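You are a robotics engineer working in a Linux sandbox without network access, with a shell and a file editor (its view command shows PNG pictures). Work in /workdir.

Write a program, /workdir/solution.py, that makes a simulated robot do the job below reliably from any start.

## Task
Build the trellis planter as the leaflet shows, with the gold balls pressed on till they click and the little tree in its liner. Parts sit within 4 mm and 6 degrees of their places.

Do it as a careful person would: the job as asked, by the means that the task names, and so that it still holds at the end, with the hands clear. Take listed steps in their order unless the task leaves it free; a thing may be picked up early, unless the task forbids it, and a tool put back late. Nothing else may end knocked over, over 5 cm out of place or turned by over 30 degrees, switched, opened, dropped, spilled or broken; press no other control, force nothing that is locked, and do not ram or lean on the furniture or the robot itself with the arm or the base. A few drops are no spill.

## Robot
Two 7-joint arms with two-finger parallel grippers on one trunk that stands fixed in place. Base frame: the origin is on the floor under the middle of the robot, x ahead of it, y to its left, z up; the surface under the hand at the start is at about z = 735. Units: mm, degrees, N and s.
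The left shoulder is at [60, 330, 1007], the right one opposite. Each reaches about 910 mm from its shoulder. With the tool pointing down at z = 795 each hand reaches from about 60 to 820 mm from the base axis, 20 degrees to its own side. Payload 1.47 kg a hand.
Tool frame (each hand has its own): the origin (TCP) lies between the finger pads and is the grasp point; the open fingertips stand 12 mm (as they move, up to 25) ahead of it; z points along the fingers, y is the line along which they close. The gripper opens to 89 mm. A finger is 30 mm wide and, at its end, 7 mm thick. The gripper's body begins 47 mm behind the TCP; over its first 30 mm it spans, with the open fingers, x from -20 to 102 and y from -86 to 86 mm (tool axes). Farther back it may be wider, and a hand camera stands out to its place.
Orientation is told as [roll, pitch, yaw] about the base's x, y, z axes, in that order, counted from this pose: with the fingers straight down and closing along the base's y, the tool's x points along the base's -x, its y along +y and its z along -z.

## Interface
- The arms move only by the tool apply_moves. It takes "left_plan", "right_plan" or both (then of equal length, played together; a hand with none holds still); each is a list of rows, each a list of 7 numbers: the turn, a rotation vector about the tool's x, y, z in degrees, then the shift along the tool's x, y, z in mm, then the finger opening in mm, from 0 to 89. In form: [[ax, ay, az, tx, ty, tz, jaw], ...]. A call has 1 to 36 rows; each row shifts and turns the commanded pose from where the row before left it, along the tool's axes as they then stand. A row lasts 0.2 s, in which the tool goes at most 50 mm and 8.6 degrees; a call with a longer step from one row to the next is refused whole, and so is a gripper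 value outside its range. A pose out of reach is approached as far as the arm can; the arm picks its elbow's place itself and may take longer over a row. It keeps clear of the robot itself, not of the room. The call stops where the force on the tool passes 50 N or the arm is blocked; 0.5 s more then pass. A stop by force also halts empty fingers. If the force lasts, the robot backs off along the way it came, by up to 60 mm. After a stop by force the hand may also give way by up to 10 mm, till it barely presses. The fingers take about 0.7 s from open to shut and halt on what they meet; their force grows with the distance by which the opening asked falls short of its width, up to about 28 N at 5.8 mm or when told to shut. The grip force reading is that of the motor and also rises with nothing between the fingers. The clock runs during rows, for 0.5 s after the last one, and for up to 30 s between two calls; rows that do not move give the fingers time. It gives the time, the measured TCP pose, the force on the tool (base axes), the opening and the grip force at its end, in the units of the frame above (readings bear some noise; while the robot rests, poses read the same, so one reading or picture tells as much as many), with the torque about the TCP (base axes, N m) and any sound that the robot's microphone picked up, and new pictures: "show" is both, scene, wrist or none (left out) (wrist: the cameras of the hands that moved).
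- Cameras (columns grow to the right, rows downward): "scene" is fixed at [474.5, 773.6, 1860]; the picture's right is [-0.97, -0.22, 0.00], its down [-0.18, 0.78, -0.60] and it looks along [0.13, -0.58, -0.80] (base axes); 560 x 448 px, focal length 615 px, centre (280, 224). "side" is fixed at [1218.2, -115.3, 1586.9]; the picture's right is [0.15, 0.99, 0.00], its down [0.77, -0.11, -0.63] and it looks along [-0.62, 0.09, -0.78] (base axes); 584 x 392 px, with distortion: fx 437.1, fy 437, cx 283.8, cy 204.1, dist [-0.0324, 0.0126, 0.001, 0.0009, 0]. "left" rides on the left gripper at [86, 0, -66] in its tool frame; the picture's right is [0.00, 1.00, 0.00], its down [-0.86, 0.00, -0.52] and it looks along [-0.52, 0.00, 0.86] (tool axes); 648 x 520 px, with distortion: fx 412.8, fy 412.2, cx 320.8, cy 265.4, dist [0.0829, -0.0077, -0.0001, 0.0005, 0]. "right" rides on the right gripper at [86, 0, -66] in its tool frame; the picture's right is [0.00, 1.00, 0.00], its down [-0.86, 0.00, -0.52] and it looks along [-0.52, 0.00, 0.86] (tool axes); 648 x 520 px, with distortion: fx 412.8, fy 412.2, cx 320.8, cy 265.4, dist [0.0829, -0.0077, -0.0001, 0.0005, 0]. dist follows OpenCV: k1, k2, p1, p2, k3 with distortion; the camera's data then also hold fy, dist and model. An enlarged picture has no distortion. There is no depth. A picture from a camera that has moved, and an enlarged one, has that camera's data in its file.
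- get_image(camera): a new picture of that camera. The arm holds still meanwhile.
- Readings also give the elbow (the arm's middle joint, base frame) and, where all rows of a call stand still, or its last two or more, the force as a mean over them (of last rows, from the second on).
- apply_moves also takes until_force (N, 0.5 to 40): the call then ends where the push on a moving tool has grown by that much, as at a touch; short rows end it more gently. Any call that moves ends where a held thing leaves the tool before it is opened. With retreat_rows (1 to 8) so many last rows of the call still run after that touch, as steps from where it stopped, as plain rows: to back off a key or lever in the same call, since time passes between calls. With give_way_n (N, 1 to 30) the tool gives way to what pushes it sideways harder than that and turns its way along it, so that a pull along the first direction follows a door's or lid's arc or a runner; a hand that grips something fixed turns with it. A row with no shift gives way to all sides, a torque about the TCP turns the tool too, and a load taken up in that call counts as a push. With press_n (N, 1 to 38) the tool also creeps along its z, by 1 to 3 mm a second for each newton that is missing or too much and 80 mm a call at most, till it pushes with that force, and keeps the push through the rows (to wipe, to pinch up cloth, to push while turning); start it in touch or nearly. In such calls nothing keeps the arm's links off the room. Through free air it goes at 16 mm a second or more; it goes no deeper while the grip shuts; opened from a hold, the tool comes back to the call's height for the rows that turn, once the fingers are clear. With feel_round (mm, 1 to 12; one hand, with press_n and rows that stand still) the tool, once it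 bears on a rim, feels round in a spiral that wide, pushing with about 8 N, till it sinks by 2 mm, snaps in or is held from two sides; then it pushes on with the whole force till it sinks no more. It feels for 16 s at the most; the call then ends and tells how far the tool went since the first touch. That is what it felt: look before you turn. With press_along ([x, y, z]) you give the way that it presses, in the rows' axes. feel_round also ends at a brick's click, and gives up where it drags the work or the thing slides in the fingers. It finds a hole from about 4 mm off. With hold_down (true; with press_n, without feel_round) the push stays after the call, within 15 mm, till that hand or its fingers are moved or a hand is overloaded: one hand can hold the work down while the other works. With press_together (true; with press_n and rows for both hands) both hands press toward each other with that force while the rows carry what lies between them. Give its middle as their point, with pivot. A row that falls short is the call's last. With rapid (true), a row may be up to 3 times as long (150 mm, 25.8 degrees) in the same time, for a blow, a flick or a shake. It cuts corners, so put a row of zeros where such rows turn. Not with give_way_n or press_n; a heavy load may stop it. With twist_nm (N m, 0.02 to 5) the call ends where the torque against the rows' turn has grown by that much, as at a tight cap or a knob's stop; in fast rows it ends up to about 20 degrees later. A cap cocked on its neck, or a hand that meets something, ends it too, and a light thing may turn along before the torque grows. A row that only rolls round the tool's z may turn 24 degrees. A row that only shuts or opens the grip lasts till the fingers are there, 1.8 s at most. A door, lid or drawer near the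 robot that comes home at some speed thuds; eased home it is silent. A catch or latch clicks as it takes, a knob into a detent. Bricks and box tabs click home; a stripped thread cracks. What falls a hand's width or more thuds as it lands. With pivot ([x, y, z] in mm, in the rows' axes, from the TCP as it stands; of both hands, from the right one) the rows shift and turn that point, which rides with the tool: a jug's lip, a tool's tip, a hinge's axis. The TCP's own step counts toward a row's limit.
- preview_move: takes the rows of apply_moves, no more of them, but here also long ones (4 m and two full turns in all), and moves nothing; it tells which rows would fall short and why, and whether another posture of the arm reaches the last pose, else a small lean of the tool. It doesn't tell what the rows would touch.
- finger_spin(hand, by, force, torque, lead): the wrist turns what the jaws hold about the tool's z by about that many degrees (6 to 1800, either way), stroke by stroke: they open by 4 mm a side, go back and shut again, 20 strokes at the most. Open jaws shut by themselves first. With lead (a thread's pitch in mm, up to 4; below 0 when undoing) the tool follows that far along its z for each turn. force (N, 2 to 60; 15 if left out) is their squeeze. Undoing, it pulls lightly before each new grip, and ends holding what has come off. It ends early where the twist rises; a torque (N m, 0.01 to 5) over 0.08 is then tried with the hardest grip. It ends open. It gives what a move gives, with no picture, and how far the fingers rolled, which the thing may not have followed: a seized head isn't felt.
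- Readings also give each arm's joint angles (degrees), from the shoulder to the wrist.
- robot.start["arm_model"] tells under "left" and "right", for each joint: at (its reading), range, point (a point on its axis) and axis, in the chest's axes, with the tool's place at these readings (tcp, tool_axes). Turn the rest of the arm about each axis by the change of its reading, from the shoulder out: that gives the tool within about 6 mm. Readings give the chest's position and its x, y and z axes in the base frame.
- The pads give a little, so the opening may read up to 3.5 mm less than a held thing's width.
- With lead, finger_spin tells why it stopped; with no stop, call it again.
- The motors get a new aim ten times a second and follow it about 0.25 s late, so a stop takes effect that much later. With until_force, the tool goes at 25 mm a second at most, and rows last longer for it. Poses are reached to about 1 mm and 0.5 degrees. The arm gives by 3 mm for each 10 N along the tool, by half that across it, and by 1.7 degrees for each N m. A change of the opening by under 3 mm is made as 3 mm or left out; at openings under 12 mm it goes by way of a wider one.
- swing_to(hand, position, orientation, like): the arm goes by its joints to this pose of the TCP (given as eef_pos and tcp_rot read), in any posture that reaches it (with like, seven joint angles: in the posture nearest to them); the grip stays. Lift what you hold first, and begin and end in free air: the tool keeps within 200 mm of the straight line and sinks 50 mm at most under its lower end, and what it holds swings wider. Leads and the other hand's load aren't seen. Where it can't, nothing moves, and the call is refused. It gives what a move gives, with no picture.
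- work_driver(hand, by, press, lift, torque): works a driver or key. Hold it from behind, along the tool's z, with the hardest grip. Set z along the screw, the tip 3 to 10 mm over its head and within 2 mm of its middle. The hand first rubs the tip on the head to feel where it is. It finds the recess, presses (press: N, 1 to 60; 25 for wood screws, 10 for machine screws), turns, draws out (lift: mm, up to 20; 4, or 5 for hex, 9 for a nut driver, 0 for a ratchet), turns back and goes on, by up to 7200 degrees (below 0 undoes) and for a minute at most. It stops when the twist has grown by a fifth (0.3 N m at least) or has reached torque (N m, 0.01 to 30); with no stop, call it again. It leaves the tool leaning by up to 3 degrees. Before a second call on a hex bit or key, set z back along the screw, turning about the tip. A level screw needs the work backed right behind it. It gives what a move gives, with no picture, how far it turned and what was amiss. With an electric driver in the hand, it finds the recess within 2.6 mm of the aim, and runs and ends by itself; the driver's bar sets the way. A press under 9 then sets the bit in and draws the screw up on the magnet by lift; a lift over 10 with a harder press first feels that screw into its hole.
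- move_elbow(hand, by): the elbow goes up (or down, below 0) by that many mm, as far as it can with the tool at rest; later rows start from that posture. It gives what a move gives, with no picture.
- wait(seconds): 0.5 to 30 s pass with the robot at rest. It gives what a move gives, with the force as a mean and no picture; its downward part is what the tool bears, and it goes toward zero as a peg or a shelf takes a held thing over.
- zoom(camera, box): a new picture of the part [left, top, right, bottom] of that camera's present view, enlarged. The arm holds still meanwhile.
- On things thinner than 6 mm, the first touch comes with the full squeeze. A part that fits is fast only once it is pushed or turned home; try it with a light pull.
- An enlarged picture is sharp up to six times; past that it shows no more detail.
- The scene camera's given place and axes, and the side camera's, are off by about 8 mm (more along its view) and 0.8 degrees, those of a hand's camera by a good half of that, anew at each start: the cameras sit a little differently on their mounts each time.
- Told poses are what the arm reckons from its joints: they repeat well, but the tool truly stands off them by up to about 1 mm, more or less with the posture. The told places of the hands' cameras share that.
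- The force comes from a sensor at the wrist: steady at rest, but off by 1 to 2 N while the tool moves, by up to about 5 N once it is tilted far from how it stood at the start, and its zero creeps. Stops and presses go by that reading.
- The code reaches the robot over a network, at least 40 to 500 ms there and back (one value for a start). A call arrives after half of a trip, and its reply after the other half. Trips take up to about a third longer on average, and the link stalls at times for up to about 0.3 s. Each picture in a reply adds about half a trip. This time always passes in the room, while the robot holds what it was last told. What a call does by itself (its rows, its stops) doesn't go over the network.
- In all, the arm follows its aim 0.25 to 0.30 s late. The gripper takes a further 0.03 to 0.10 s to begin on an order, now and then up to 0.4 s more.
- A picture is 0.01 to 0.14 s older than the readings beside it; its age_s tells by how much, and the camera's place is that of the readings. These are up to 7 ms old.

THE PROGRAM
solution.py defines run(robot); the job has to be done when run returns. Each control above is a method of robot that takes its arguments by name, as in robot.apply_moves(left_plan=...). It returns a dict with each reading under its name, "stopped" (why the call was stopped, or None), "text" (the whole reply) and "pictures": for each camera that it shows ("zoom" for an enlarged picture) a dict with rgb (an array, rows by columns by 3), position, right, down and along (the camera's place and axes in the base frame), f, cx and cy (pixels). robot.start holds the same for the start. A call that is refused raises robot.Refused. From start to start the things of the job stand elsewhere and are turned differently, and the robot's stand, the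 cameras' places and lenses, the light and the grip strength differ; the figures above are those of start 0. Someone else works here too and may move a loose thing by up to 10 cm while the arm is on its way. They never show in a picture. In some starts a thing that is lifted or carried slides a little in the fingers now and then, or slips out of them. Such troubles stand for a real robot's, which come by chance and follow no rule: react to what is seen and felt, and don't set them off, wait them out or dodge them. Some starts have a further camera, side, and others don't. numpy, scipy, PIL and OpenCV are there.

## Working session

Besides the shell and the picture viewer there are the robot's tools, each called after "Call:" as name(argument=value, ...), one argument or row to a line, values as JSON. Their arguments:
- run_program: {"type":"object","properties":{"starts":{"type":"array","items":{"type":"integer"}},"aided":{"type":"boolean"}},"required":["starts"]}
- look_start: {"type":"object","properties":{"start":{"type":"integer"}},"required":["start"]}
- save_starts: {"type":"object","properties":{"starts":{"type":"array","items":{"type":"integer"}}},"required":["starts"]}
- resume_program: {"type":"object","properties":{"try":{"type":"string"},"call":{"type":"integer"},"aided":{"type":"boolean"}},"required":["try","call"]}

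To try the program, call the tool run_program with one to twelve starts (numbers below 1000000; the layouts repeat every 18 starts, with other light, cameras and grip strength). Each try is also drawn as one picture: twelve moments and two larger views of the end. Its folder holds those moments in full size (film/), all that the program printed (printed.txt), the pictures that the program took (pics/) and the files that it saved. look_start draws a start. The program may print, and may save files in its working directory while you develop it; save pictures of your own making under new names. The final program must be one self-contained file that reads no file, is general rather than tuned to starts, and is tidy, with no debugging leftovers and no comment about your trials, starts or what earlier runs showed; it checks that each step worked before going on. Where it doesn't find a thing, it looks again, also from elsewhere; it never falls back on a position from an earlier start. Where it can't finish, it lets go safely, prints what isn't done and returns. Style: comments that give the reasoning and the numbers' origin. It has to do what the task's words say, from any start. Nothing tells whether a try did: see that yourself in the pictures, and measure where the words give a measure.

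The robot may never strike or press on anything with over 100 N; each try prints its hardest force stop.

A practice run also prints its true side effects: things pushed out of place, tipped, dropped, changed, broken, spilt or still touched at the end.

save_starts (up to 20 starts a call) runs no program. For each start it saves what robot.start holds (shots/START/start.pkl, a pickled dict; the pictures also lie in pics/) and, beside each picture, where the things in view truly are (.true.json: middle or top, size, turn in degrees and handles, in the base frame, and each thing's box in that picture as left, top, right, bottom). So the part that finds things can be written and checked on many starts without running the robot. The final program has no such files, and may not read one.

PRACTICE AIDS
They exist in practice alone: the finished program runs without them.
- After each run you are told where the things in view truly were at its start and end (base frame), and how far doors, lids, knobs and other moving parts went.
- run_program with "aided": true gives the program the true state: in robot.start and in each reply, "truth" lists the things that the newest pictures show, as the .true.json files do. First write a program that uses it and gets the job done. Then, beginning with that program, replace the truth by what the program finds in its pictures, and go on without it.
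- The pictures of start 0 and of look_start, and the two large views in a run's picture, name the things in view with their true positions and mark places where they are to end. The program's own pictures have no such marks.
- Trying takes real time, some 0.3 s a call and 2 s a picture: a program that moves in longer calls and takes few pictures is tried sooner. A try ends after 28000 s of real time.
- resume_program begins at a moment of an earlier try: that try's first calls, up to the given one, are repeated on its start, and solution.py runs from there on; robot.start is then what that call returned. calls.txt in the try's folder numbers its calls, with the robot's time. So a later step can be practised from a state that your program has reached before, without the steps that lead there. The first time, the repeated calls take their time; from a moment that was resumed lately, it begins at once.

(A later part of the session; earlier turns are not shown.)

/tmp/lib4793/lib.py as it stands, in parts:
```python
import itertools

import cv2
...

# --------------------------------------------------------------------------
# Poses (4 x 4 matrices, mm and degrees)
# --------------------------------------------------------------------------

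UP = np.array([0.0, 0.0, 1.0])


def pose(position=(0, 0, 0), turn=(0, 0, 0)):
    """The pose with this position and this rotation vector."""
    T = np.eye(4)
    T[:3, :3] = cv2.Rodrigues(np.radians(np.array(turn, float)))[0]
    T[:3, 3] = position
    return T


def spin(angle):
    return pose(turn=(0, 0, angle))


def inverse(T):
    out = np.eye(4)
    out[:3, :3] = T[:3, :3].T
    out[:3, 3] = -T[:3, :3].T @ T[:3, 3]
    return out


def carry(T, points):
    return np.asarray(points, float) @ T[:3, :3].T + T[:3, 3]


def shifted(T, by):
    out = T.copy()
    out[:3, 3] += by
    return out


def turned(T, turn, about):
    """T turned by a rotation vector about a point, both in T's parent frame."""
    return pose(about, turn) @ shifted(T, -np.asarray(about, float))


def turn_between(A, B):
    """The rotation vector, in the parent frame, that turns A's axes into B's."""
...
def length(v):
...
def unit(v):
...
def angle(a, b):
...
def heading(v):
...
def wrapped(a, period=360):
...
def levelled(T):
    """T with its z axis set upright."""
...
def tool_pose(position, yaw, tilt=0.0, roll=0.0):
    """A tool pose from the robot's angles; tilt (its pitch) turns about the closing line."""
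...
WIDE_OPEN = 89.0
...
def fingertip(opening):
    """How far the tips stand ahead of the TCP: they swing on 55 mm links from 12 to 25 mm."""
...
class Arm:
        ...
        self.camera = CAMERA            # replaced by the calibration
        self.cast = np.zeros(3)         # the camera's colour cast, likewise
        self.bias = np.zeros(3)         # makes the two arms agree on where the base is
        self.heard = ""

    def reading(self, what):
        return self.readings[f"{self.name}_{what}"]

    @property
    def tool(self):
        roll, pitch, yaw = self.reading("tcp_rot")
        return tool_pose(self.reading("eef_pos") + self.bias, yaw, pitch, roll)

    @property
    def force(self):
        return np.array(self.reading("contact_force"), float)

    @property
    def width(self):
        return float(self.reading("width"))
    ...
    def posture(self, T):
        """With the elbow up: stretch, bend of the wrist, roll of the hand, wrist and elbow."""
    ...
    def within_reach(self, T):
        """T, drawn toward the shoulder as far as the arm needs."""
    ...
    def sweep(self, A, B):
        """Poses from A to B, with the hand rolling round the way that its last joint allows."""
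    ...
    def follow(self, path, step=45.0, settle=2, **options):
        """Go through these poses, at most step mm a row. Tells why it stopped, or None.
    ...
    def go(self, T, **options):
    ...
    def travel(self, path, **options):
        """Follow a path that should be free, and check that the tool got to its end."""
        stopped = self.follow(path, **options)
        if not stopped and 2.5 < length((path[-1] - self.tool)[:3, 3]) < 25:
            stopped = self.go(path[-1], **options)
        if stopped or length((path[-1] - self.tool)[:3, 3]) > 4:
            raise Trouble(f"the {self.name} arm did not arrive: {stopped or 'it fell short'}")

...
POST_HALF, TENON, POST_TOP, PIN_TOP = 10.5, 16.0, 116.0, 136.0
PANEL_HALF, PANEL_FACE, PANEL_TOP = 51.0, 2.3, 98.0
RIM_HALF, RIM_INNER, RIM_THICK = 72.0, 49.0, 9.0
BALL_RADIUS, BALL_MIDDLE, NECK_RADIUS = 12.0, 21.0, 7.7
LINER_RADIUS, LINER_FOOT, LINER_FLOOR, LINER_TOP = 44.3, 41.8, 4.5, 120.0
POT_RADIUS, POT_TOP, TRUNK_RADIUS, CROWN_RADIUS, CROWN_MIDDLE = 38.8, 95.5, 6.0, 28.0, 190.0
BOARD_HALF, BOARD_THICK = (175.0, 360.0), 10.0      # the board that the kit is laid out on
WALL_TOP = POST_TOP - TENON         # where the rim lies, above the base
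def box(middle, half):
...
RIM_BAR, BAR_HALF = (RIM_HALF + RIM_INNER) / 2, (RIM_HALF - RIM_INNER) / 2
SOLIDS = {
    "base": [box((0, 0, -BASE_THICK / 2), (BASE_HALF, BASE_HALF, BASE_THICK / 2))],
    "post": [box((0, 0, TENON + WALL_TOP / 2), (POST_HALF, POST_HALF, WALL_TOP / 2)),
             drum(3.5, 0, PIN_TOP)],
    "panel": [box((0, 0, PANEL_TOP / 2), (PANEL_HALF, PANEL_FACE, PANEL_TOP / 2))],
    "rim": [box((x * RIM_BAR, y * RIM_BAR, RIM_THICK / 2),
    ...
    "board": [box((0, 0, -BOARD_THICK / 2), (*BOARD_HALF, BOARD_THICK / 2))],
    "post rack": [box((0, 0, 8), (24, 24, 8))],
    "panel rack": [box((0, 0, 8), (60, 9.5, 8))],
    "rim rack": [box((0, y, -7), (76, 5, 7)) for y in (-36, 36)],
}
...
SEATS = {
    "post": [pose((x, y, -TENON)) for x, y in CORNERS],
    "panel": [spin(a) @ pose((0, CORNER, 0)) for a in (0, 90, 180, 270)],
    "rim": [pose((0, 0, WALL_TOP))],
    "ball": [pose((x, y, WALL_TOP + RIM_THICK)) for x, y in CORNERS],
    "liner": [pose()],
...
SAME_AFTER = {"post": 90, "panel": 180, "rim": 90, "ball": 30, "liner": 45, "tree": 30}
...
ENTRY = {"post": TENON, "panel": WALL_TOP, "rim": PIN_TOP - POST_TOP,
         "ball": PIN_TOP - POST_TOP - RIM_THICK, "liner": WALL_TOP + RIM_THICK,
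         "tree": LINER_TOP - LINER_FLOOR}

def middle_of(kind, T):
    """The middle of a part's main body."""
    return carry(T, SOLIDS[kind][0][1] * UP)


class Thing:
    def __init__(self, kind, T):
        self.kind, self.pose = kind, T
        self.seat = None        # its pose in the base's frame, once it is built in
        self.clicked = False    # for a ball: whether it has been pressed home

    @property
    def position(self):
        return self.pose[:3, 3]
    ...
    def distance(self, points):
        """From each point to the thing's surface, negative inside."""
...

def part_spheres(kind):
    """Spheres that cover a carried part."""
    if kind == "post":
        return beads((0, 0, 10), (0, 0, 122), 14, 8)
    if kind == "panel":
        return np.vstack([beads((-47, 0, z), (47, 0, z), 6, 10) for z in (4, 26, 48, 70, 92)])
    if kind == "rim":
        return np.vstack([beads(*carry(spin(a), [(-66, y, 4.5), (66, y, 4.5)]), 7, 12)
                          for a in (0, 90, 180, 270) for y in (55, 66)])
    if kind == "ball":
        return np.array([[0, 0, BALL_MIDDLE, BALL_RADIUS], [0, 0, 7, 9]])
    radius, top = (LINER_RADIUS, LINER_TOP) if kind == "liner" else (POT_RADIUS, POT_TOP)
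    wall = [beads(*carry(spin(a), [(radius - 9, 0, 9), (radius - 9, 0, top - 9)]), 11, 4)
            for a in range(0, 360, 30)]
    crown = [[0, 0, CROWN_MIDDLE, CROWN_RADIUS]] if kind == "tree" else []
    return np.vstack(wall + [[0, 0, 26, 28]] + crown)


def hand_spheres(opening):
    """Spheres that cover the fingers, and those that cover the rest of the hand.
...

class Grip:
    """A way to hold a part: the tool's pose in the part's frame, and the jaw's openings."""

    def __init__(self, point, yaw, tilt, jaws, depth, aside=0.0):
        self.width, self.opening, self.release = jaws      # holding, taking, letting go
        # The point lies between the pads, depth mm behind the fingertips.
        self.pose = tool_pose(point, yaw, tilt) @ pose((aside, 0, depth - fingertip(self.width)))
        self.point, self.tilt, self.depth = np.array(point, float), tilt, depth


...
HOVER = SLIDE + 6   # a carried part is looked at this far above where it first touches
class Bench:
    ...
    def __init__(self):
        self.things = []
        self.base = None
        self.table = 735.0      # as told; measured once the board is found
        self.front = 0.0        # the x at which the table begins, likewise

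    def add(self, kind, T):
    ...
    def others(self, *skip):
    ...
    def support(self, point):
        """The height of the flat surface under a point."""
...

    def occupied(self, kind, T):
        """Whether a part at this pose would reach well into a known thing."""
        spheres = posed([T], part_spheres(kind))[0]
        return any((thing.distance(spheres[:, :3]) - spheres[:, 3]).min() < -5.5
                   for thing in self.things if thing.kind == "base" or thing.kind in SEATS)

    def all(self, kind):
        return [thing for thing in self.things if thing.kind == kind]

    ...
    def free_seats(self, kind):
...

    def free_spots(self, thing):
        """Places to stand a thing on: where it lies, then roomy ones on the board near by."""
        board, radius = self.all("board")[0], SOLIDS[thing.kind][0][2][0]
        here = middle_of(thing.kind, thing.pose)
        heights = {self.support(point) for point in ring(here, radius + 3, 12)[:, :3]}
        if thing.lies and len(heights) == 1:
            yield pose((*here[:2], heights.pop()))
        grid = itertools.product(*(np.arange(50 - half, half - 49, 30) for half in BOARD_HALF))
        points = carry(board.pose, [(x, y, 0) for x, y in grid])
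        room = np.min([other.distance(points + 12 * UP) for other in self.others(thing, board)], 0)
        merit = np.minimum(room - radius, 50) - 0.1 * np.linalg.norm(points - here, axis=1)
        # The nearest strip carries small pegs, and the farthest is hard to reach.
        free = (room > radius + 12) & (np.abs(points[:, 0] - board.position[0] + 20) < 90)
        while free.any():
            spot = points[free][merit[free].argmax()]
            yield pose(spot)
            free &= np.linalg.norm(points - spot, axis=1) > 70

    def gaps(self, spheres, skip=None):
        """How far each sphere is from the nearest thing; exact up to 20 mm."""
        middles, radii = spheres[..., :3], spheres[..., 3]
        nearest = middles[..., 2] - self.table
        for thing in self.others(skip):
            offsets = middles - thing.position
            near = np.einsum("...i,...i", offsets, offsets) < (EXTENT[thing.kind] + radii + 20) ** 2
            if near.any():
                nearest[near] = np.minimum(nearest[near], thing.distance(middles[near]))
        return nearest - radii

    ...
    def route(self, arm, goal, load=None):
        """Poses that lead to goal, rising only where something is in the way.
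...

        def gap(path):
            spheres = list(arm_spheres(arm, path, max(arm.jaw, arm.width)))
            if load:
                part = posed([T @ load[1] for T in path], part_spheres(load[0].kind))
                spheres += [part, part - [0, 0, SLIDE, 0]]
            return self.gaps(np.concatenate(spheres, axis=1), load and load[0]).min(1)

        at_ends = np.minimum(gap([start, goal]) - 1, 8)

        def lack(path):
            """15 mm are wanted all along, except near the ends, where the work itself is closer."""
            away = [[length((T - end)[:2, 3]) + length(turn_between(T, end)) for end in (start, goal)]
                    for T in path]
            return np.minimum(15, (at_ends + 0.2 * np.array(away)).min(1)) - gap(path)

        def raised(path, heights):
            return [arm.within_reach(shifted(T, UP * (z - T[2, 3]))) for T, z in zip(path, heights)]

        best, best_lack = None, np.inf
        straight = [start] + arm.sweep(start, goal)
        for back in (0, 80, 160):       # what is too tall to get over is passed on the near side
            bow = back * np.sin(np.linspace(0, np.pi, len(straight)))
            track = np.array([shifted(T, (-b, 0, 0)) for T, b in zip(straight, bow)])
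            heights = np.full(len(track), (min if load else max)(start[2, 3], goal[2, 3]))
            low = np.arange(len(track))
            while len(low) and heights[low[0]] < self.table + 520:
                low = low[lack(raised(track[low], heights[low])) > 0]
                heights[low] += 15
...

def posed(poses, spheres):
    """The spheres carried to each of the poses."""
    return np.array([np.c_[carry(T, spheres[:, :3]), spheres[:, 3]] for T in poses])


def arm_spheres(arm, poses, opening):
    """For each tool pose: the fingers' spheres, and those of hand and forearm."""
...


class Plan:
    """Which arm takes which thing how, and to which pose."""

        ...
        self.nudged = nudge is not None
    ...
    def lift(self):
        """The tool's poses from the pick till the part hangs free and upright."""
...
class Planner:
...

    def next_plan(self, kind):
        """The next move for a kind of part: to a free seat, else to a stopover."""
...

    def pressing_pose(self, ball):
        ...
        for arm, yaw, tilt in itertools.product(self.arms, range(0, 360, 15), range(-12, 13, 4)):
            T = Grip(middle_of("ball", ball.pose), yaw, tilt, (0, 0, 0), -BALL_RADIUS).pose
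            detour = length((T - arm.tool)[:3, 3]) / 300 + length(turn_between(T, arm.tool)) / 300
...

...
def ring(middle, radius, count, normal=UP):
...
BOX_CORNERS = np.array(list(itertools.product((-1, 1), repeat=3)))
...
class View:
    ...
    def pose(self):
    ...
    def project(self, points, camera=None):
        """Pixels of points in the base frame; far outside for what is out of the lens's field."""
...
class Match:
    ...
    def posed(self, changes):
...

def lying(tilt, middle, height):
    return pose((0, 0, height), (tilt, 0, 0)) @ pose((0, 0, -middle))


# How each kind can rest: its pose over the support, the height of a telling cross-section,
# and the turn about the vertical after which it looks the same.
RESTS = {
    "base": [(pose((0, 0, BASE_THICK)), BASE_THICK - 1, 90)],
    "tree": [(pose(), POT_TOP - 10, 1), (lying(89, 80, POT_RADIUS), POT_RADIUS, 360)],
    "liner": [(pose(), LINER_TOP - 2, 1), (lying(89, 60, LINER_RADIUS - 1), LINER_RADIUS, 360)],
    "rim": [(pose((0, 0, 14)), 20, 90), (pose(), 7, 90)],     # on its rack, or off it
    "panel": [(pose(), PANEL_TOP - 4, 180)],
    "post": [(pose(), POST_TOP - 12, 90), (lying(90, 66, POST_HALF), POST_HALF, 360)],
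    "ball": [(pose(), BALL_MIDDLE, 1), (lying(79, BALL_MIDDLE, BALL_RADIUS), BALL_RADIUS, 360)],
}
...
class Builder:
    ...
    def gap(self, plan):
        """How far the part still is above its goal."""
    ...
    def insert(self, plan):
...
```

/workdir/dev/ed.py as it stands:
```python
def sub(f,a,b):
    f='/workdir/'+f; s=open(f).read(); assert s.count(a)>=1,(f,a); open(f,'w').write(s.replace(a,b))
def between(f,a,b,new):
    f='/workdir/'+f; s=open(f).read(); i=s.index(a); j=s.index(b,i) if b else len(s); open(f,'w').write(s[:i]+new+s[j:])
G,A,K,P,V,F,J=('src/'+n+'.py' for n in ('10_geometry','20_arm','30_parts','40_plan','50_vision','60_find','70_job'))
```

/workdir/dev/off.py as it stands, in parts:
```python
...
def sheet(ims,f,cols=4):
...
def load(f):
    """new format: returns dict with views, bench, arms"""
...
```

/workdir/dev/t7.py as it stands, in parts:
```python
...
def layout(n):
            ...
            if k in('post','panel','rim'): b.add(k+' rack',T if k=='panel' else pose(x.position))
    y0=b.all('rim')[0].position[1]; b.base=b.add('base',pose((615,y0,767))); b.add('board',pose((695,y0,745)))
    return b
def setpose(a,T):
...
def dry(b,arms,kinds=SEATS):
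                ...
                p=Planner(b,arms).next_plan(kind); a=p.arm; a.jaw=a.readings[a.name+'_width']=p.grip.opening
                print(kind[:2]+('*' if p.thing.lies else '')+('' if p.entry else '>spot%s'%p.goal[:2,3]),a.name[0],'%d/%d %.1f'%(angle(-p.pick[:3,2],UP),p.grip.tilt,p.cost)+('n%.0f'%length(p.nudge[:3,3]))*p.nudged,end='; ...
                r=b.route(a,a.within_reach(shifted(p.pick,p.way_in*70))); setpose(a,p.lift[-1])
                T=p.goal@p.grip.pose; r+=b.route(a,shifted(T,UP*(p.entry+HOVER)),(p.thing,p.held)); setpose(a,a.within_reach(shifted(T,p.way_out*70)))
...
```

View /tmp/a.png

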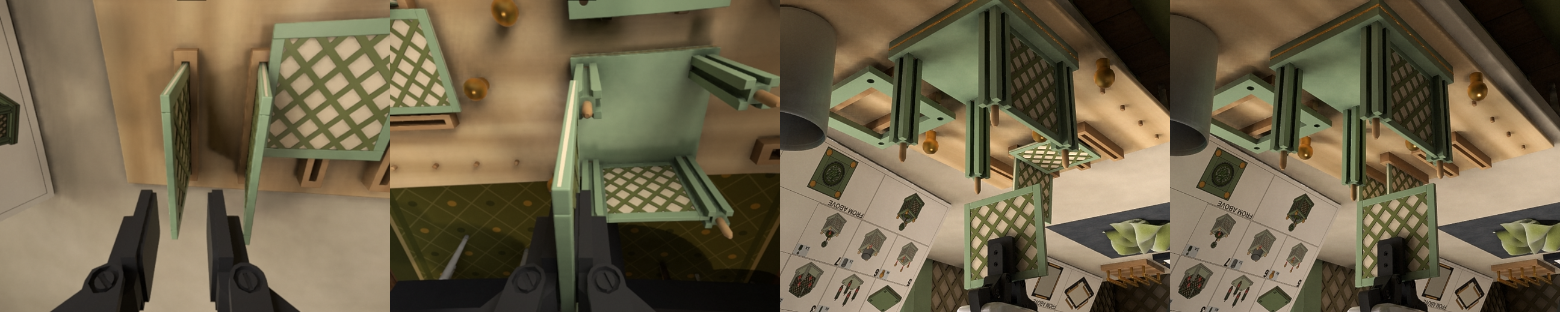

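```bash
cd /workdir/dev; cat > /tmp/x.py <<'E'
import sys; sys.path.insert(0,'.')
from t7 import *
d=load('../runs/011_start27/0402_pre_panel.pkl'); b=d['bench']; a=d['arms']['left']
for t in b.all('panel'): print(t.position,t.tilt)
th=max(b.all('panel'),key=lambda t:t.position[0]); setpose(a,tool_pose((789.7,270.5,852.1),90.7,0.4,-5.9)); a.jaw=0; a.readings['left_width']=4.8
held=inverse(Grip((0,0,70),0,0,(4.6,25,14),17).pose)
for T in b.route(a,tool_pose((616.3,46.9,968.9),180),(th,held))[:12]: print(T[:3,3],(T@held)[:3,3],'%.0f'%b.gaps(posed([T@held],part_spheres('panel')),th).min(),'%.0f'%a.posture(T)[0])
print([(t['name'],t['centre'],t['tilt']) for t in d['views'][0].truth])
E
python3 /tmp/x.py
```

```text
[557.6 -10.4 767.2] 0.0
[798.9 271.6 744.3] 0.6783891453354044
[789.7 271.1 866.2] [797.7 270.7 789. ] 25 639
[789.7 271.1 866.2] [797.7 270.7 789. ] 25 639
[775.2 252.4 866.2] [782.6 252.  788.9] 27 628
[760.8 233.7 881.2] [767.4 233.4 803.9] 39 621
[746.3 215.1 881.2] [752.3 214.7 803.8] 39 612
[731.9 196.4 881.2] [737.2 196.1 803.8] 40 604
[717.4 177.7 896.2] [722.1 177.4 818.7] 54 599
[703.  159.  896.2] [707.  158.8 818.7] 70 592
[688.5 140.3 896.2] [691.9 140.1 818.7] 63 586
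[674.1 121.6 896.2] [676.8 121.5 818.6] 45 580
[669.3 115.4 921.2] [671.7 115.3 843.6] 39 585
[664.5 109.2 946.2] [666.7 109.1 868.6] 33 590
[('grooved post', [673.0, 48.0, 819.0], 0), ('grooved post', [557.0, 48.0, 819.0], 0), ('grooved post', [673.0, -68.0, 819.0], 0), ('grooved post', [557.0, -68.0, 819.0], 0), ('trellis panel', [557.0, -10.0, 816.0], 0), ('trellis panel', [689.0, 244.0, 763.0], 90), ('trellis panel', [745.0, 270.0, 794.0], 6), ('trellis panel', [799.0, 270.0, 794.0], 0), ('planter rim', [794.0, -10.0, 763.0], 0), ('zinc liner', [750.0, -159.0, 805.0], 0), ('silk box tree', [685.0, -317.0, 853.0], 0), ('ball finial', [662.0, 169.0, 761.0], 0), ('ball finial', [731.0, 121.0, 761.0], 0), ('ball finial', [528.0, 97.0, 761.0], 0), ('ball finial', [806.0, 100.0, 761.0], 0), ('leaflet', [1034.0, 157.0, 868.0], 0)]
```

```bash
cd /workdir; cp -r src src_v011; cd dev; python3 - <<'E'
from ed import *
sub(G,"import itertools\n","import copy\nimport itertools\n")
# ---------------- parts
sub(K,'''    @property
    def lies(self):
        return self.tilt > 45
''','''    @property
    def fallen(self):
        return self.tilt > 30
''')
sub(K,'''    "post rack": [box((0, 0, 8), (24, 24, 8))],
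    "panel rack": [box((0, 0, 8), (60, 9.5, 8))],
''','''    "pegs": [box((-145, y, 5), (4, 4, 5)) for y in (175, 227, 279, 331)],   # in the board's frame
    "post rack": [box((0, 0, RACK_TOP / 2), (17, 27, RACK_TOP / 2))],
    "panel rack": [box((0, 0, RACK_TOP / 2), (60, 9.5, RACK_TOP / 2))],
''')
sub(K,"BOARD_HALF, BOARD_THICK = (175.0, 360.0), 10.0      # the board","BOARD_HALF, BOARD_THICK, RACK_TOP = (175.0, 360.0), 10.0, 16.0      # the board")
sub(K,'''class Thing:''','''def tumbled(kind, T, by):
    """T with the part turned over its own y axis, about its middle."""
    return T @ turned(np.eye(4), (0, by, 0), middle_of(kind, np.eye(4)))


class Thing:''')
sub(K,'''def part_spheres(''','''def posed(poses, spheres):
    """The spheres carried to each of the poses."""
    return np.array([np.c_[carry(T, spheres[:, :3]), spheres[:, 3]] for T in poses])


def part_spheres(''')
between(P,"def posed(","def arm_spheres(","")
between(K,"class Grip:",None,'''# --------------------------------------------------------------------------
# Ways to hold the parts. They are as deep as the surroundings allow, to outlast a slide.
# The tool may tilt about its closing line: the pads still lie flat on the part, and the
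# arm reaches some 4 mm farther for each degree.
# --------------------------------------------------------------------------

# The jaws' opening while holding, before taking and after letting go.
JAWS = {"post": (21, 33, 30), "panel": (4.6, 25, 14), "rim": (23, 33, 32), "ball": (24, 38, 33),
        "liner": (6, 20, 12), "trunk": (12, 36, 30), "crown": (52, WIDE_OPEN, WIDE_OPEN)}
ALL_ROUND, QUARTERS, HALVES = range(0, 360, 15), range(0, 360, 90), (0, 180)


class Grip:
    """The tool's pose in the part's frame. point lies between the pads, depth mm behind the tips."""

    def __init__(self, jaws, point, yaw, tilt, depth, aside=0.0, frame=np.eye(4)):
        self.width, self.opening, self.release = JAWS[jaws]
        self.pose = frame @ tool_pose(point, yaw, tilt) @ pose((aside, 0, depth - fingertip(self.width)))
        self.point, self.depth = carry(frame, point), depth
        self.nudge = np.eye(4)      # how the part is moved, in its own frame, as it is taken
        self.cost = (36 - depth) / 2.5

    def nudged(self, nudge, opening):
        other = copy.copy(self)
        other.nudge, other.opening = nudge, opening
        other.cost += 1 + length(carry(nudge, self.point) - self.point) / 10
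        return other


def tilts(most, least=0, step=10):
    return [t for t in range(-most, most + 1, step) if abs(t) >= least]


def depth_for(below, slant, aside=0.0):
    """The grip depth at which a slanted fingertip's lower corner is this far below the grip point."""
    slant = np.radians(abs(slant))
    return (below - (15 - abs(aside)) * np.sin(slant)) / np.cos(slant)


def post_grips(post):
    if not post.fallen:
        return [Grip("post", (0, 0, POST_TOP - 24), yaw, tilt, 17)
                for yaw in QUARTERS for tilt in tilts(40)]
    # A fallen part is held slantwise, so that the hand is above it both now and once it stands.
    grips = [Grip("post", (0, 0, POST_TOP - down), yaw, tilt, depth)
             for down in (24, 50, 76) for yaw in QUARTERS for tilt in tilts(120, 20)
             for depth in (17, depth_for(POST_HALF - 3, 90 - abs(tilt))) if depth > -3]
    hand, itself = hand_spheres(JAWS["post"][0])[1], Thing("post", np.eye(4))
    return [grip for grip in grips
            if (itself.distance(carry(grip.pose, hand[:, :3])) > hand[:, 3] + 3).all()]


def panel_grips(panel):
    if panel.fallen:
        return [pinch for grip in panel_edge_grips() for pinch in pinches(panel, grip)]
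    grips = [Grip("panel", (0, 0, PANEL_TOP - 28), yaw, tilt, 17)
             for yaw in HALVES for tilt in tilts(40)]
    if panel.tilt < 8:
        # In its slot (6.2 wide, 16 deep) a panel rocks by 5.5 degrees: 30 mm more reach.
        for grip, rock in itertools.product(list(grips), (-5.5, 5.5)):
            nudge = inverse(panel.pose) @ levelled(panel.pose) @ turned(np.eye(4), (rock, 0, 0), 8 * UP)
            grips.append(grip.nudged(nudge, max(25, 14 + 2 * abs(carry(nudge, PANEL_TOP * UP)[1]))))
    return grips


def panel_edge_grips():
    """Grips on all four edges and corners of a panel."""
    for way in range(0, 360, 45):
        frame = tumbled("panel", np.eye(4), way)
        frame[:3, 3] = (UP + frame[:3, 2].round()) * (PANEL_HALF, 0, PANEL_TOP / 2)
        for along, yaw, depth in itertools.product(
                [0] if way % 90 else (0, -15, 15, -30, 30), HALVES, (36, 22, 15, 11, 7)):
            yield Grip("panel", (along, 0, 0), yaw, 0, depth, frame=frame)


def pinches(panel, grip):
    """The grip, and steeper versions of it for a panel that lies nearly flat.

    The hand is too thick to come in level. It puts one fingertip under a raised edge instead
    and shuts; as it rises, the panel swings into line with the pads.
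    """
    yield grip
    upward = np.sign((panel.pose @ grip.pose)[2, 1])
    edge = fingertip(grip.width) - grip.depth
    for steeper in (10, 20, 30, 37, 44) if grip.depth < 25 else ():
        opening = 13 + grip.depth * np.tan(np.radians(steeper))
        tool = (grip.pose @ pose((0, 0, edge), (upward * steeper, 0, 0))
                @ pose((0, upward * (opening / 2 - 5.5), -edge)))   # 3 mm under the edge
        yield grip.nudged(tool @ inverse(grip.pose), opening)


def rim_grips(rim):
    """Across the middle of a bar. The shallow grip is for a rim that lies flat on the board."""
    grips = [Grip("rim", (0, RIM_BAR, RIM_THICK / 2), yaw, tilt, depth_for(below, tilt), frame=spin(bar))
             for bar in QUARTERS for yaw in HALVES
             for below, most in ((15, 40), (3, 20)) for tilt in tilts(most, step=5)]
    # Beside the strips that the rim lies on there is no room for a finger till it is slid over.
    return grips + [grip.nudged(pose(by * unit(grip.point * [1, 1, 0])), grip.opening)
                    for grip in grips for by in (9, 22) if rim.tilt < 5]


def ball_grips(ball):
    if not ball.fallen:     # the shallow grip is for a ball that stands beside the board
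        return [Grip("ball", (0, 0, BALL_MIDDLE), yaw, tilt,
                     depth_for(below, tilt, 2 * np.sign(tilt)), 2 * np.sign(tilt))
                for yaw in ALL_ROUND for below, most in ((18.5, 40), (9, 10)) for tilt in tilts(most)]
    # From above, clear of the neck, and near the pads' lower corner, which must clear the table.
    above = inverse(ball.pose) @ pose(middle_of("ball", ball.pose), (0, 0, heading(ball.pose[:3, 2])))
    asides = {tilt: np.sign(tilt) * np.clip(0.3 * (abs(tilt) - 17), 0, 6) for tilt in tilts(40)}
    return [Grip("ball", (0, 0, 0), yaw, tilt, depth_for(BALL_RADIUS - 2, tilt, aside), aside, above)
            for yaw in ALL_ROUND if abs(wrapped(yaw, 180)) <= 30 for tilt, aside in asides.items()]


def liner_grips(liner):
    """It is as wide as the open jaws, so it is held by its wall, which bows by 3 mm across a pad."""
    if liner.fallen:        # one corner of the pads reaches into its mouth
        return [Grip("liner", (0, LINER_RADIUS - 2, LINER_TOP - 17), yaw, tilt, 0, 15 * np.sign(tilt), spin(at))
                for at in ALL_ROUND for yaw in HALVES for tilt in tilts(50, 40, 5)]
    # The shallow grip stays above the planter's rim.
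    return [Grip("liner", (0, LINER_RADIUS - 3, LINER_TOP - depth), yaw, tilt, depth, frame=spin(at))
            for at in ALL_ROUND for yaw in HALVES
            for depth, most in ((9, 30), (4, 0)) for tilt in tilts(most)]


def tree_grips(tree):
    if tree.fallen:         # by the trunk, close to the pot's weight
        return [Grip("trunk", (0, 0, POT_TOP + 31), yaw, tilt, 12)
                for yaw in ALL_ROUND for tilt in tilts(80, 60)]
    # It hangs straight from its crown, and the hand stays clear of the planter.
    return [Grip("crown", (0, 0, CROWN_MIDDLE), yaw, tilt, 22) for yaw in ALL_ROUND for tilt in tilts(40)]


GRIPS = {"post": post_grips, "panel": panel_grips, "rim": rim_grips,
         "ball": ball_grips, "liner": liner_grips, "tree": tree_grips}
''')
# ---------------- plan
between(P,"    def free_spots(","    def gaps(",'''    def missing(self, kind):
        return len(SEATS[kind]) - len(self.all(kind))

    @property
    def complete(self):
        return not any(map(self.missing, SEATS))

    def free_spots(self, thing, rest):
        """Poses for a thing that rests like this: where it is, then in roomy places on the board."""
        board, here = self.all("board")[0], middle_of(thing.kind, thing.pose)
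        rest = shifted(rest, middle_of(thing.kind, rest) * [-1, -1, 0])
        spheres = posed([rest], part_spheres(thing.kind))[0]
        # The nearest strip is too close to the table's edge, and the farthest is hard to reach.
        grid = itertools.product(range(-95, 70, 30), range(-300, 301, 30))
        points = np.vstack([[*here[:2], self.support(here)],
                            carry(board.pose, [(x, y, 0) for x, y in grid])])
        room = np.min([(other.distance(points[:, None] + spheres[:, :3]) - spheres[:, 3]).min(1)
                       for other in self.others(thing, board)], 0)
        merit = np.minimum(room, 50) - 0.1 * np.linalg.norm(points - here, axis=1)
        free = room > 12
        reach = (np.hypot(*spheres[:, :2].T) + spheres[:, 3]).max()
        level = len({self.support(point) for point in ring(here, reach, 12)}) == 1
        free[0], merit[0] = free[0] and level and thing.fallen, np.inf
        for _ in range(4):
            if free.any():
                spot = points[free][merit[free].argmax()]
                yield shifted(rest, spot)
                free &= np.linalg.norm(points - spot, axis=1) > 70

    def stopovers(self, thing):
        """Places to put a thing down and take it anew, in groups ever farther from upright."""
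        kind = thing.kind
        if kind == "panel":     # held by a corner, it turns by a quarter from one slot to the next
            racks = sorted(self.all("panel rack"), key=lambda rack: length(rack.position))
            poses = [[shifted(tumbled(kind, rack.pose, turn), UP * (PANEL_HALF - PANEL_TOP / 2) * (turn % 180 > 0))
                      for rack in racks for turn in turns] for turns in ([0], [90, 270], [180])]
            return [[Place(T, RACK_TOP, 180) for T in group if not self.occupied(kind, T, thing, 0)]
                    for group in poses]
        standing = [Place(T, 0, SAME_AFTER[kind]) for T in self.free_spots(thing, np.eye(4))
                    if kind != "post"]      # its foot is too small
        if kind not in LYING or not thing.fallen:
            return [standing]
        # It is laid down with the same side up, but pointing elsewhere.
        roll = 90 - heading(thing.pose[2, :2])
        rest = LYING[kind] @ spin(roll - wrapped(roll, 90) if kind == "post" else roll)
        spots = [self.free_spots(thing, spin(yaw) @ rest) for yaw in (0, 180, 45, 135, 225, 315)]
        return [standing, [Place(T, 0, 360) for choice in itertools.zip_longest(*spots)
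                           for T in choice if T is not None]]

''')
between(P,"    def occupied(","    def all(",'''    def occupied(self, kind, T, skip=None, overlap=7.0):
        """Whether the spheres of a part at this pose reach that far into the base or another part."""
        spheres = posed([T], part_spheres(kind))[0]
        return any((thing.distance(spheres[:, :3]) - spheres[:, 3]).min() < -overlap
                   for thing in self.others(skip) if thing.kind == "base" or thing.kind in SEATS)

''')
sub(P,"overlap=7.0","overlap=5.5")
sub(K,'''def middle_of(''','''def lying(tilt, middle, height):
    return pose((0, 0, height), (tilt, 0, 0)) @ pose((0, 0, -middle))


LYING = {"post": lying(90, TENON + WALL_TOP / 2, POST_HALF), "ball": lying(79, BALL_MIDDLE, BALL_RADIUS),
         "liner": lying(89, 60, LINER_RADIUS - 1), "tree": lying(89, 80, POT_RADIUS)}


def middle_of(''')
between(F,"def lying(","# How each kind","")
sub(F,"(lying(89, 80, POT_RADIUS),",'(LYING["tree"],')
sub(F,"(lying(89, 60, LINER_RADIUS - 1),",'(LYING["liner"],')
sub(F,", (lying(90, 66, POST_HALF), POST_HALF, 360)","")
sub(F,"(lying(79, BALL_MIDDLE, BALL_RADIUS),",'(LYING["ball"],')
sub(P,'''        at_ends = np.minimum(gap([start, goal]) - 1, 8)

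        def lack(path):''','''        at_ends = gap([start, goal]) - 1

        def lack(path, least=-np.inf):''')
sub(P,"(at_ends + 0.2 * np.array(away))","(at_ends.clip(least, 8) + 0.2 * np.array(away))")
sub(P,"heights[low])) > 0]","heights[low]), 3) > 0]")
sub(P,'''        best, best_lack = None, np.inf
        straight''','''        lowest = (min if load else max)(start[2, 3], goal[2, 3])
        if not self.complete:       # a part that was not found may stand anywhere
            lowest = max(lowest, self.table + (270 if load else 190))
        best, best_lack = None, np.inf
        straight''')
sub(P,"np.full(len(track), (min if load else max)(start[2, 3], goal[2, 3]))","np.full(len(track), lowest)")
sub(P,"        self.front = 0.0 ","        self.failed = []        # tool poses at which taking a part led to trouble\n        self.front = 0.0 ")
between(P,"class Plan:","    def next_plan(",'''class Place:
    """A pose for a part. It is lowered in from entry mm, and may be turned in steps of period."""

    def __init__(self, T, entry, period, is_seat=False):
        self.pose, self.entry, self.period, self.is_seat = T, entry, period, is_seat


def slant(T):
    """How far the fingers point away from straight down."""
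    return angle(-T[:3, 2], UP)


class Plan:
    """Which arm takes which thing how, and to which place."""

    def __init__(self, arm, thing, grip, place):
        self.arm, self.thing, self.grip, self.place = arm, thing, grip, place
        self.held = inverse(grip.pose)      # the part in the tool's frame
        self.way_in = self.way_out = self.goal = None
        first, last = slant(self.pick), slant(place.pose @ grip.pose)
        self.cost = grip.cost + (first / 35) ** 2 + (last / 35) ** 2 if first < 66 and last < 86 else np.inf

    @property
    def pick(self):
        return self.thing.pose @ self.grip.nudge @ self.grip.pose

    @property
    def lifted(self):
        """The tool's pose once the part hangs free."""
        part = self.thing.pose @ self.grip.nudge
        before, after = posed([self.thing.pose, part], part_spheres(self.thing.kind))[..., 2].min(1)
        return shifted(self.pick, (30 + max(before - after, 0)) * (UP if self.thing.fallen else part[:3, 2]))


class Planner:
    """Weighs the ways to move parts, for the bench as it now stands."""

    def __init__(self, bench, arms):
        self.bench, self.arms = bench, arms
        self.weighed = {}       # many plans share a tool pose

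    def access(self, plan, T, opening, rise):
        """What it costs to work at T and up to rise above it, and the best way in or out.

        The way, straight up or back along the fingers, always lies in the plane of the pads.
        """
        arm, key = plan.arm, (plan.arm.name, opening, (T.round(2) + 0.0).tobytes())
        if key not in self.weighed:
            strain = max(arm.strain(T), arm.strain(shifted(T, UP * rise)))
            room, best = 0.5, None
            for way in (-T[:3, 2], unit(UP - T[2, 1] * T[:3, 1])):
                if strain < np.inf and room < 12:
                    poses = [shifted(T, UP * h) for h in np.linspace(0, rise, 2 + int(rise / 30))]
                    poses += [shifted(T, way * d) for d in (12, 25, 45, 70)]
                    here = min(self.bench.room(arm, poses, opening, plan.thing), 12)
                    if here > room:
                        room, best = here, way
                if plan.thing.kind in ("liner", "tree") or slant(T) < 2:    # these may overhang it
                    break
            self.weighed[key] = (np.inf if best is None else strain + (12 - room) / 6), best
        return self.weighed[key]

    def choose_turn(self, plan):
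        """Of the turns that the place allows, take the easiest. Returns its cost."""
        arm, place, grasp = plan.arm, plan.place, inverse(plan.held)
        # Round parts are counted from the grip, so that many plans share their tool poses.
        first = -heading((place.pose @ grasp)[:3, 1]) if place.period < 90 else 0
        least = np.inf
        for turn in range(0, 360, place.period):
            goal = turned(place.pose, UP * (first + turn), middle_of(plan.thing.kind, place.pose))
            cost, way = self.access(plan, goal @ grasp, plan.grip.release, place.entry + 10)
            if cost < least and plan.thing.fallen:      # the wrist must last through the righting
                between = arm.sweep(plan.lifted, shifted(goal @ grasp, UP * (place.entry + HOVER)))
                cost += min(max(arm.strain(arm.within_reach(T)) for T in between[::3]), 12) / 2
            if cost < least:
                least, plan.goal, plan.way_out = cost, goal, way
        return least

    def best_plan(self, thing, place):
        """The easiest way to bring a thing to a place, or None."""
        plans = [Plan(arm, thing, grip, place) for grip in GRIPS[thing.kind](thing) for arm in self.arms]
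        best, least = None, np.inf
        for plan in sorted(plans, key=lambda plan: plan.cost):
            if plan.cost < least:
                cost, plan.way_in = self.access(plan, plan.pick, plan.grip.opening, 20)
                plan.cost += cost + 3 * sum(
                    length((T - plan.pick)[:3, 3]) + length(turn_between(T, plan.pick)) < 15
                    for T in self.bench.failed)
            if plan.cost < least:
                plan.cost += plan.arm.strain(plan.lifted) / 2 + self.choose_turn(plan)
            if plan.cost < least:
                best, least = plan, plan.cost
        return best

    def seat_plans(self, thing):
        """For each free seat, the plan that builds the thing in there, or None."""
        kind, base = thing.kind, self.bench.base
        # Fallen round parts are held by the very fingertips only, so they are first stood up.
        too_loose = kind in ("ball", "liner") and thing.fallen
        return [None if too_loose else
                self.best_plan(thing, Place(base.pose @ seat, ENTRY[kind], SAME_AFTER[kind], True))
                for seat in self.bench.free_seats(kind)]

    def stopover(self, thing, groups=3):
        """A plan that puts a thing where new grips or the other hand get it to a seat; or None."""
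        for nearer, places in enumerate(self.bench.stopovers(thing)[:groups]):
            for plan in filter(None, (self.best_plan(thing, place) for place in places)):
                before, thing.pose = thing.pose, plan.goal
                leads_on = any(self.seat_plans(thing)) or self.stopover(thing, nearer)
                thing.pose = before
                if leads_on:
                    return plan
        return None

''')
sub(P,'T = Grip(middle_of("ball", ball.pose), yaw, tilt, (0, 0, 0), -BALL_RADIUS).pose','T = tool_pose(middle_of("ball", ball.pose), yaw, tilt) @ pose((0, 0, -BALL_RADIUS - fingertip(0)))')
# ---------------- arm
between(A,"        stopped = self.follow(path, **options)\n","        if stopped or",'''        stopped = self.follow(path, **options)
        if not stopped and 2.5 < length((path[-1] - self.tool)[:3, 3]) < 25:
            stopped = self.go(path[-1], step=5, until_force=5)
''')
sub('dev/t7.py',"p.thing.lies","p.thing.fallen"); sub('dev/t7.py',"if p.entry","if p.place.is_seat"); sub('dev/t7.py',"p.entry","p.place.entry"); sub('dev/t7.py',"p.lift[-1]","p.lifted")
sub('dev/t7.py',"p.grip.tilt,p.cost)+('n%.0f'%length(p.nudge[:3,3]))*p.nudged","slant(p.goal@p.grip.pose),p.cost)+' d%.0f'%p.grip.depth*p.thing.fallen+('n%.0f'%length(turn_between(p.grip.nudge,np.eye(4))))*(length(p.grip.nudge[:3,3])>0)")
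sub('dev/t7.py',"b.add('board',pose((695,y0,745)))","b.add('board',pose((695,y0,745))); b.add('pegs',pose((695,y0,745)))")
E
python3 t7.py 0 3 4 > /tmp/t7.txt & python3 t7.py 6 8 15; wait; cat /tmp/t7.txt
cat > /tmp/x.py <<'E'
import sys; sys.path.insert(0,'.')
from t8 import *
d=load(sorted(glob.glob('../runs/011_start30/*stock.pkl'))[-1]); b=d['bench']; ims=[]
th=[Thing('pegs',b.all('board')[0].pose)]+b.all('post rack')
for i,c in ((0,(550,340,750)),(2,(550,340,750)),(5,(550,340,750)),(8,(560,-160,750)),(10,(560,-160,750))):
    v=d['views'][i]; im=(255*(v.rgb/255.)**.7).astype(np.uint8); im=cv2.resize(im,None,fx=2,fy=2,interpolation=cv2.INTER_CUBIC)
    for t in th:
      for _,m,h in SOLIDS[t.kind]:
        for q in v.project(carry(t.pose,m+h*BOX_CORNERS[1::2])): cv2.circle(im,tuple((2*q+.5).astype(int).tolist()),1,(255,0,0),-1)
    ims.append(cv2.getRectSubPix(im,(500,200),tuple(2*v.project(np.array(c,float))))[::-1,::-1])
sheet(ims,'/tmp/a.png',3)
E
python3 /tmp/x.py
```

```text
6: po r 0/0 7.6; po r 0/0 7.6; po r 0/0 7.6; po r 0/0 7.6; pa l 9/9 9.1; pa l 11/9 9.4n6; pa l 19/19 10.1; pa>spot[625. 170.] l 30/29 12.4n6; pa r 19/19 10.4; ri r 14/14 13.8n0; ba l 0/0 10.1; ba r 19/19 11.6; ba l 19/19 12.4; ba*>spot[638.1 322.6] l 29/49 17.8 d5; ba l 29/29 13.1; li r 0/0 14.1; tr r 19/19 6.3; cpu 21
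8: po r 0/0 7.6; po r 0/0 7.6; po r 0/0 7.6; po r 9/9 7.8; pa l 0/0 8.9; pa l 0/0 8.9; pa l 9/9 10.2; pa l 20/19 13.3n6; ri r 19/19 14.4n0; ba l 0/0 10.3; ba l 0/0 12.4; ba l 9/9 13.3; ba*>spot[624.  401.5] l 39/38 17.4 d6; ba l 19/19 12.1; li r 0/0 14.1; tr r 9/9 5.8; cpu 17
15: po r 0/0 7.6; po r 0/0 7.6; po r 0/0 7.6; po r 9/9 7.8; pa l 0/0 8.9; pa l 0/0 8.9; pa l 9/9 10.2; pa l 20/19 13.3n6; ri r 14/14 14.8n0; ba r 0/0 10.1; ba l 0/0 10.1; ba r 0/0 12.4; ba*>spot[545.4 387.2] l 40/38 17.4 d6; ba l 9/9 10.6; li r 0/0 14.1; tr r 9/9 5.8; cpu 22
0: po r 0/0 7.6; po r 0/0 7.6; po r 0/0 7.6; po r 9/9 8.0; pa l 0/0 8.9; pa l 0/0 8.9; pa l 9/9 9.2; pa l 11/9 11.9n6; ri r 19/19 15.0n0; ba l 0/0 10.1; ba l 0/0 10.1; ba r 0/0 10.2; ba l 29/29 13.2; li r 0/0 14.1; tr r 9/9 5.8; cpu 20
3: po r 0/0 7.6; po r 0/0 7.6; po r 0/0 7.6; po r 9/9 8.0; pa l 0/0 8.9; pa l 0/0 8.9; pa l 9/9 9.2; pa l 11/9 11.9n6; ri r 19/19 15.0n0; ba l 0/0 10.1; ba l 0/0 10.1; ba l 0/0 10.5; ba r 9/9 11.0; li r 0/0 14.1; tr*>spot[ 714. -436.] r 32/59 13.4 d12; tr r 9/9 5.8; cpu 24
4: po r 0/0 7.6; po r 0/0 7.6; po r 0/0 7.6; po r 9/9 8.0; pa l 0/0 8.9; pa l 0/0 8.9; pa l 9/9 9.2; pa l 11/9 11.9n6; ri r 19/19 15.0n0; ba l 0/0 10.1; ba r 0/0 10.2; ba l 9/9 10.6; ba*>spot[527.4 453.3] l 39/39 17.4 d6; ba l 0/0 10.5; li>spot[ 750. -160.] r 29/29 12.3; li r 0/0 14.2; tr r 9/9 5.8; cpu 23
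```

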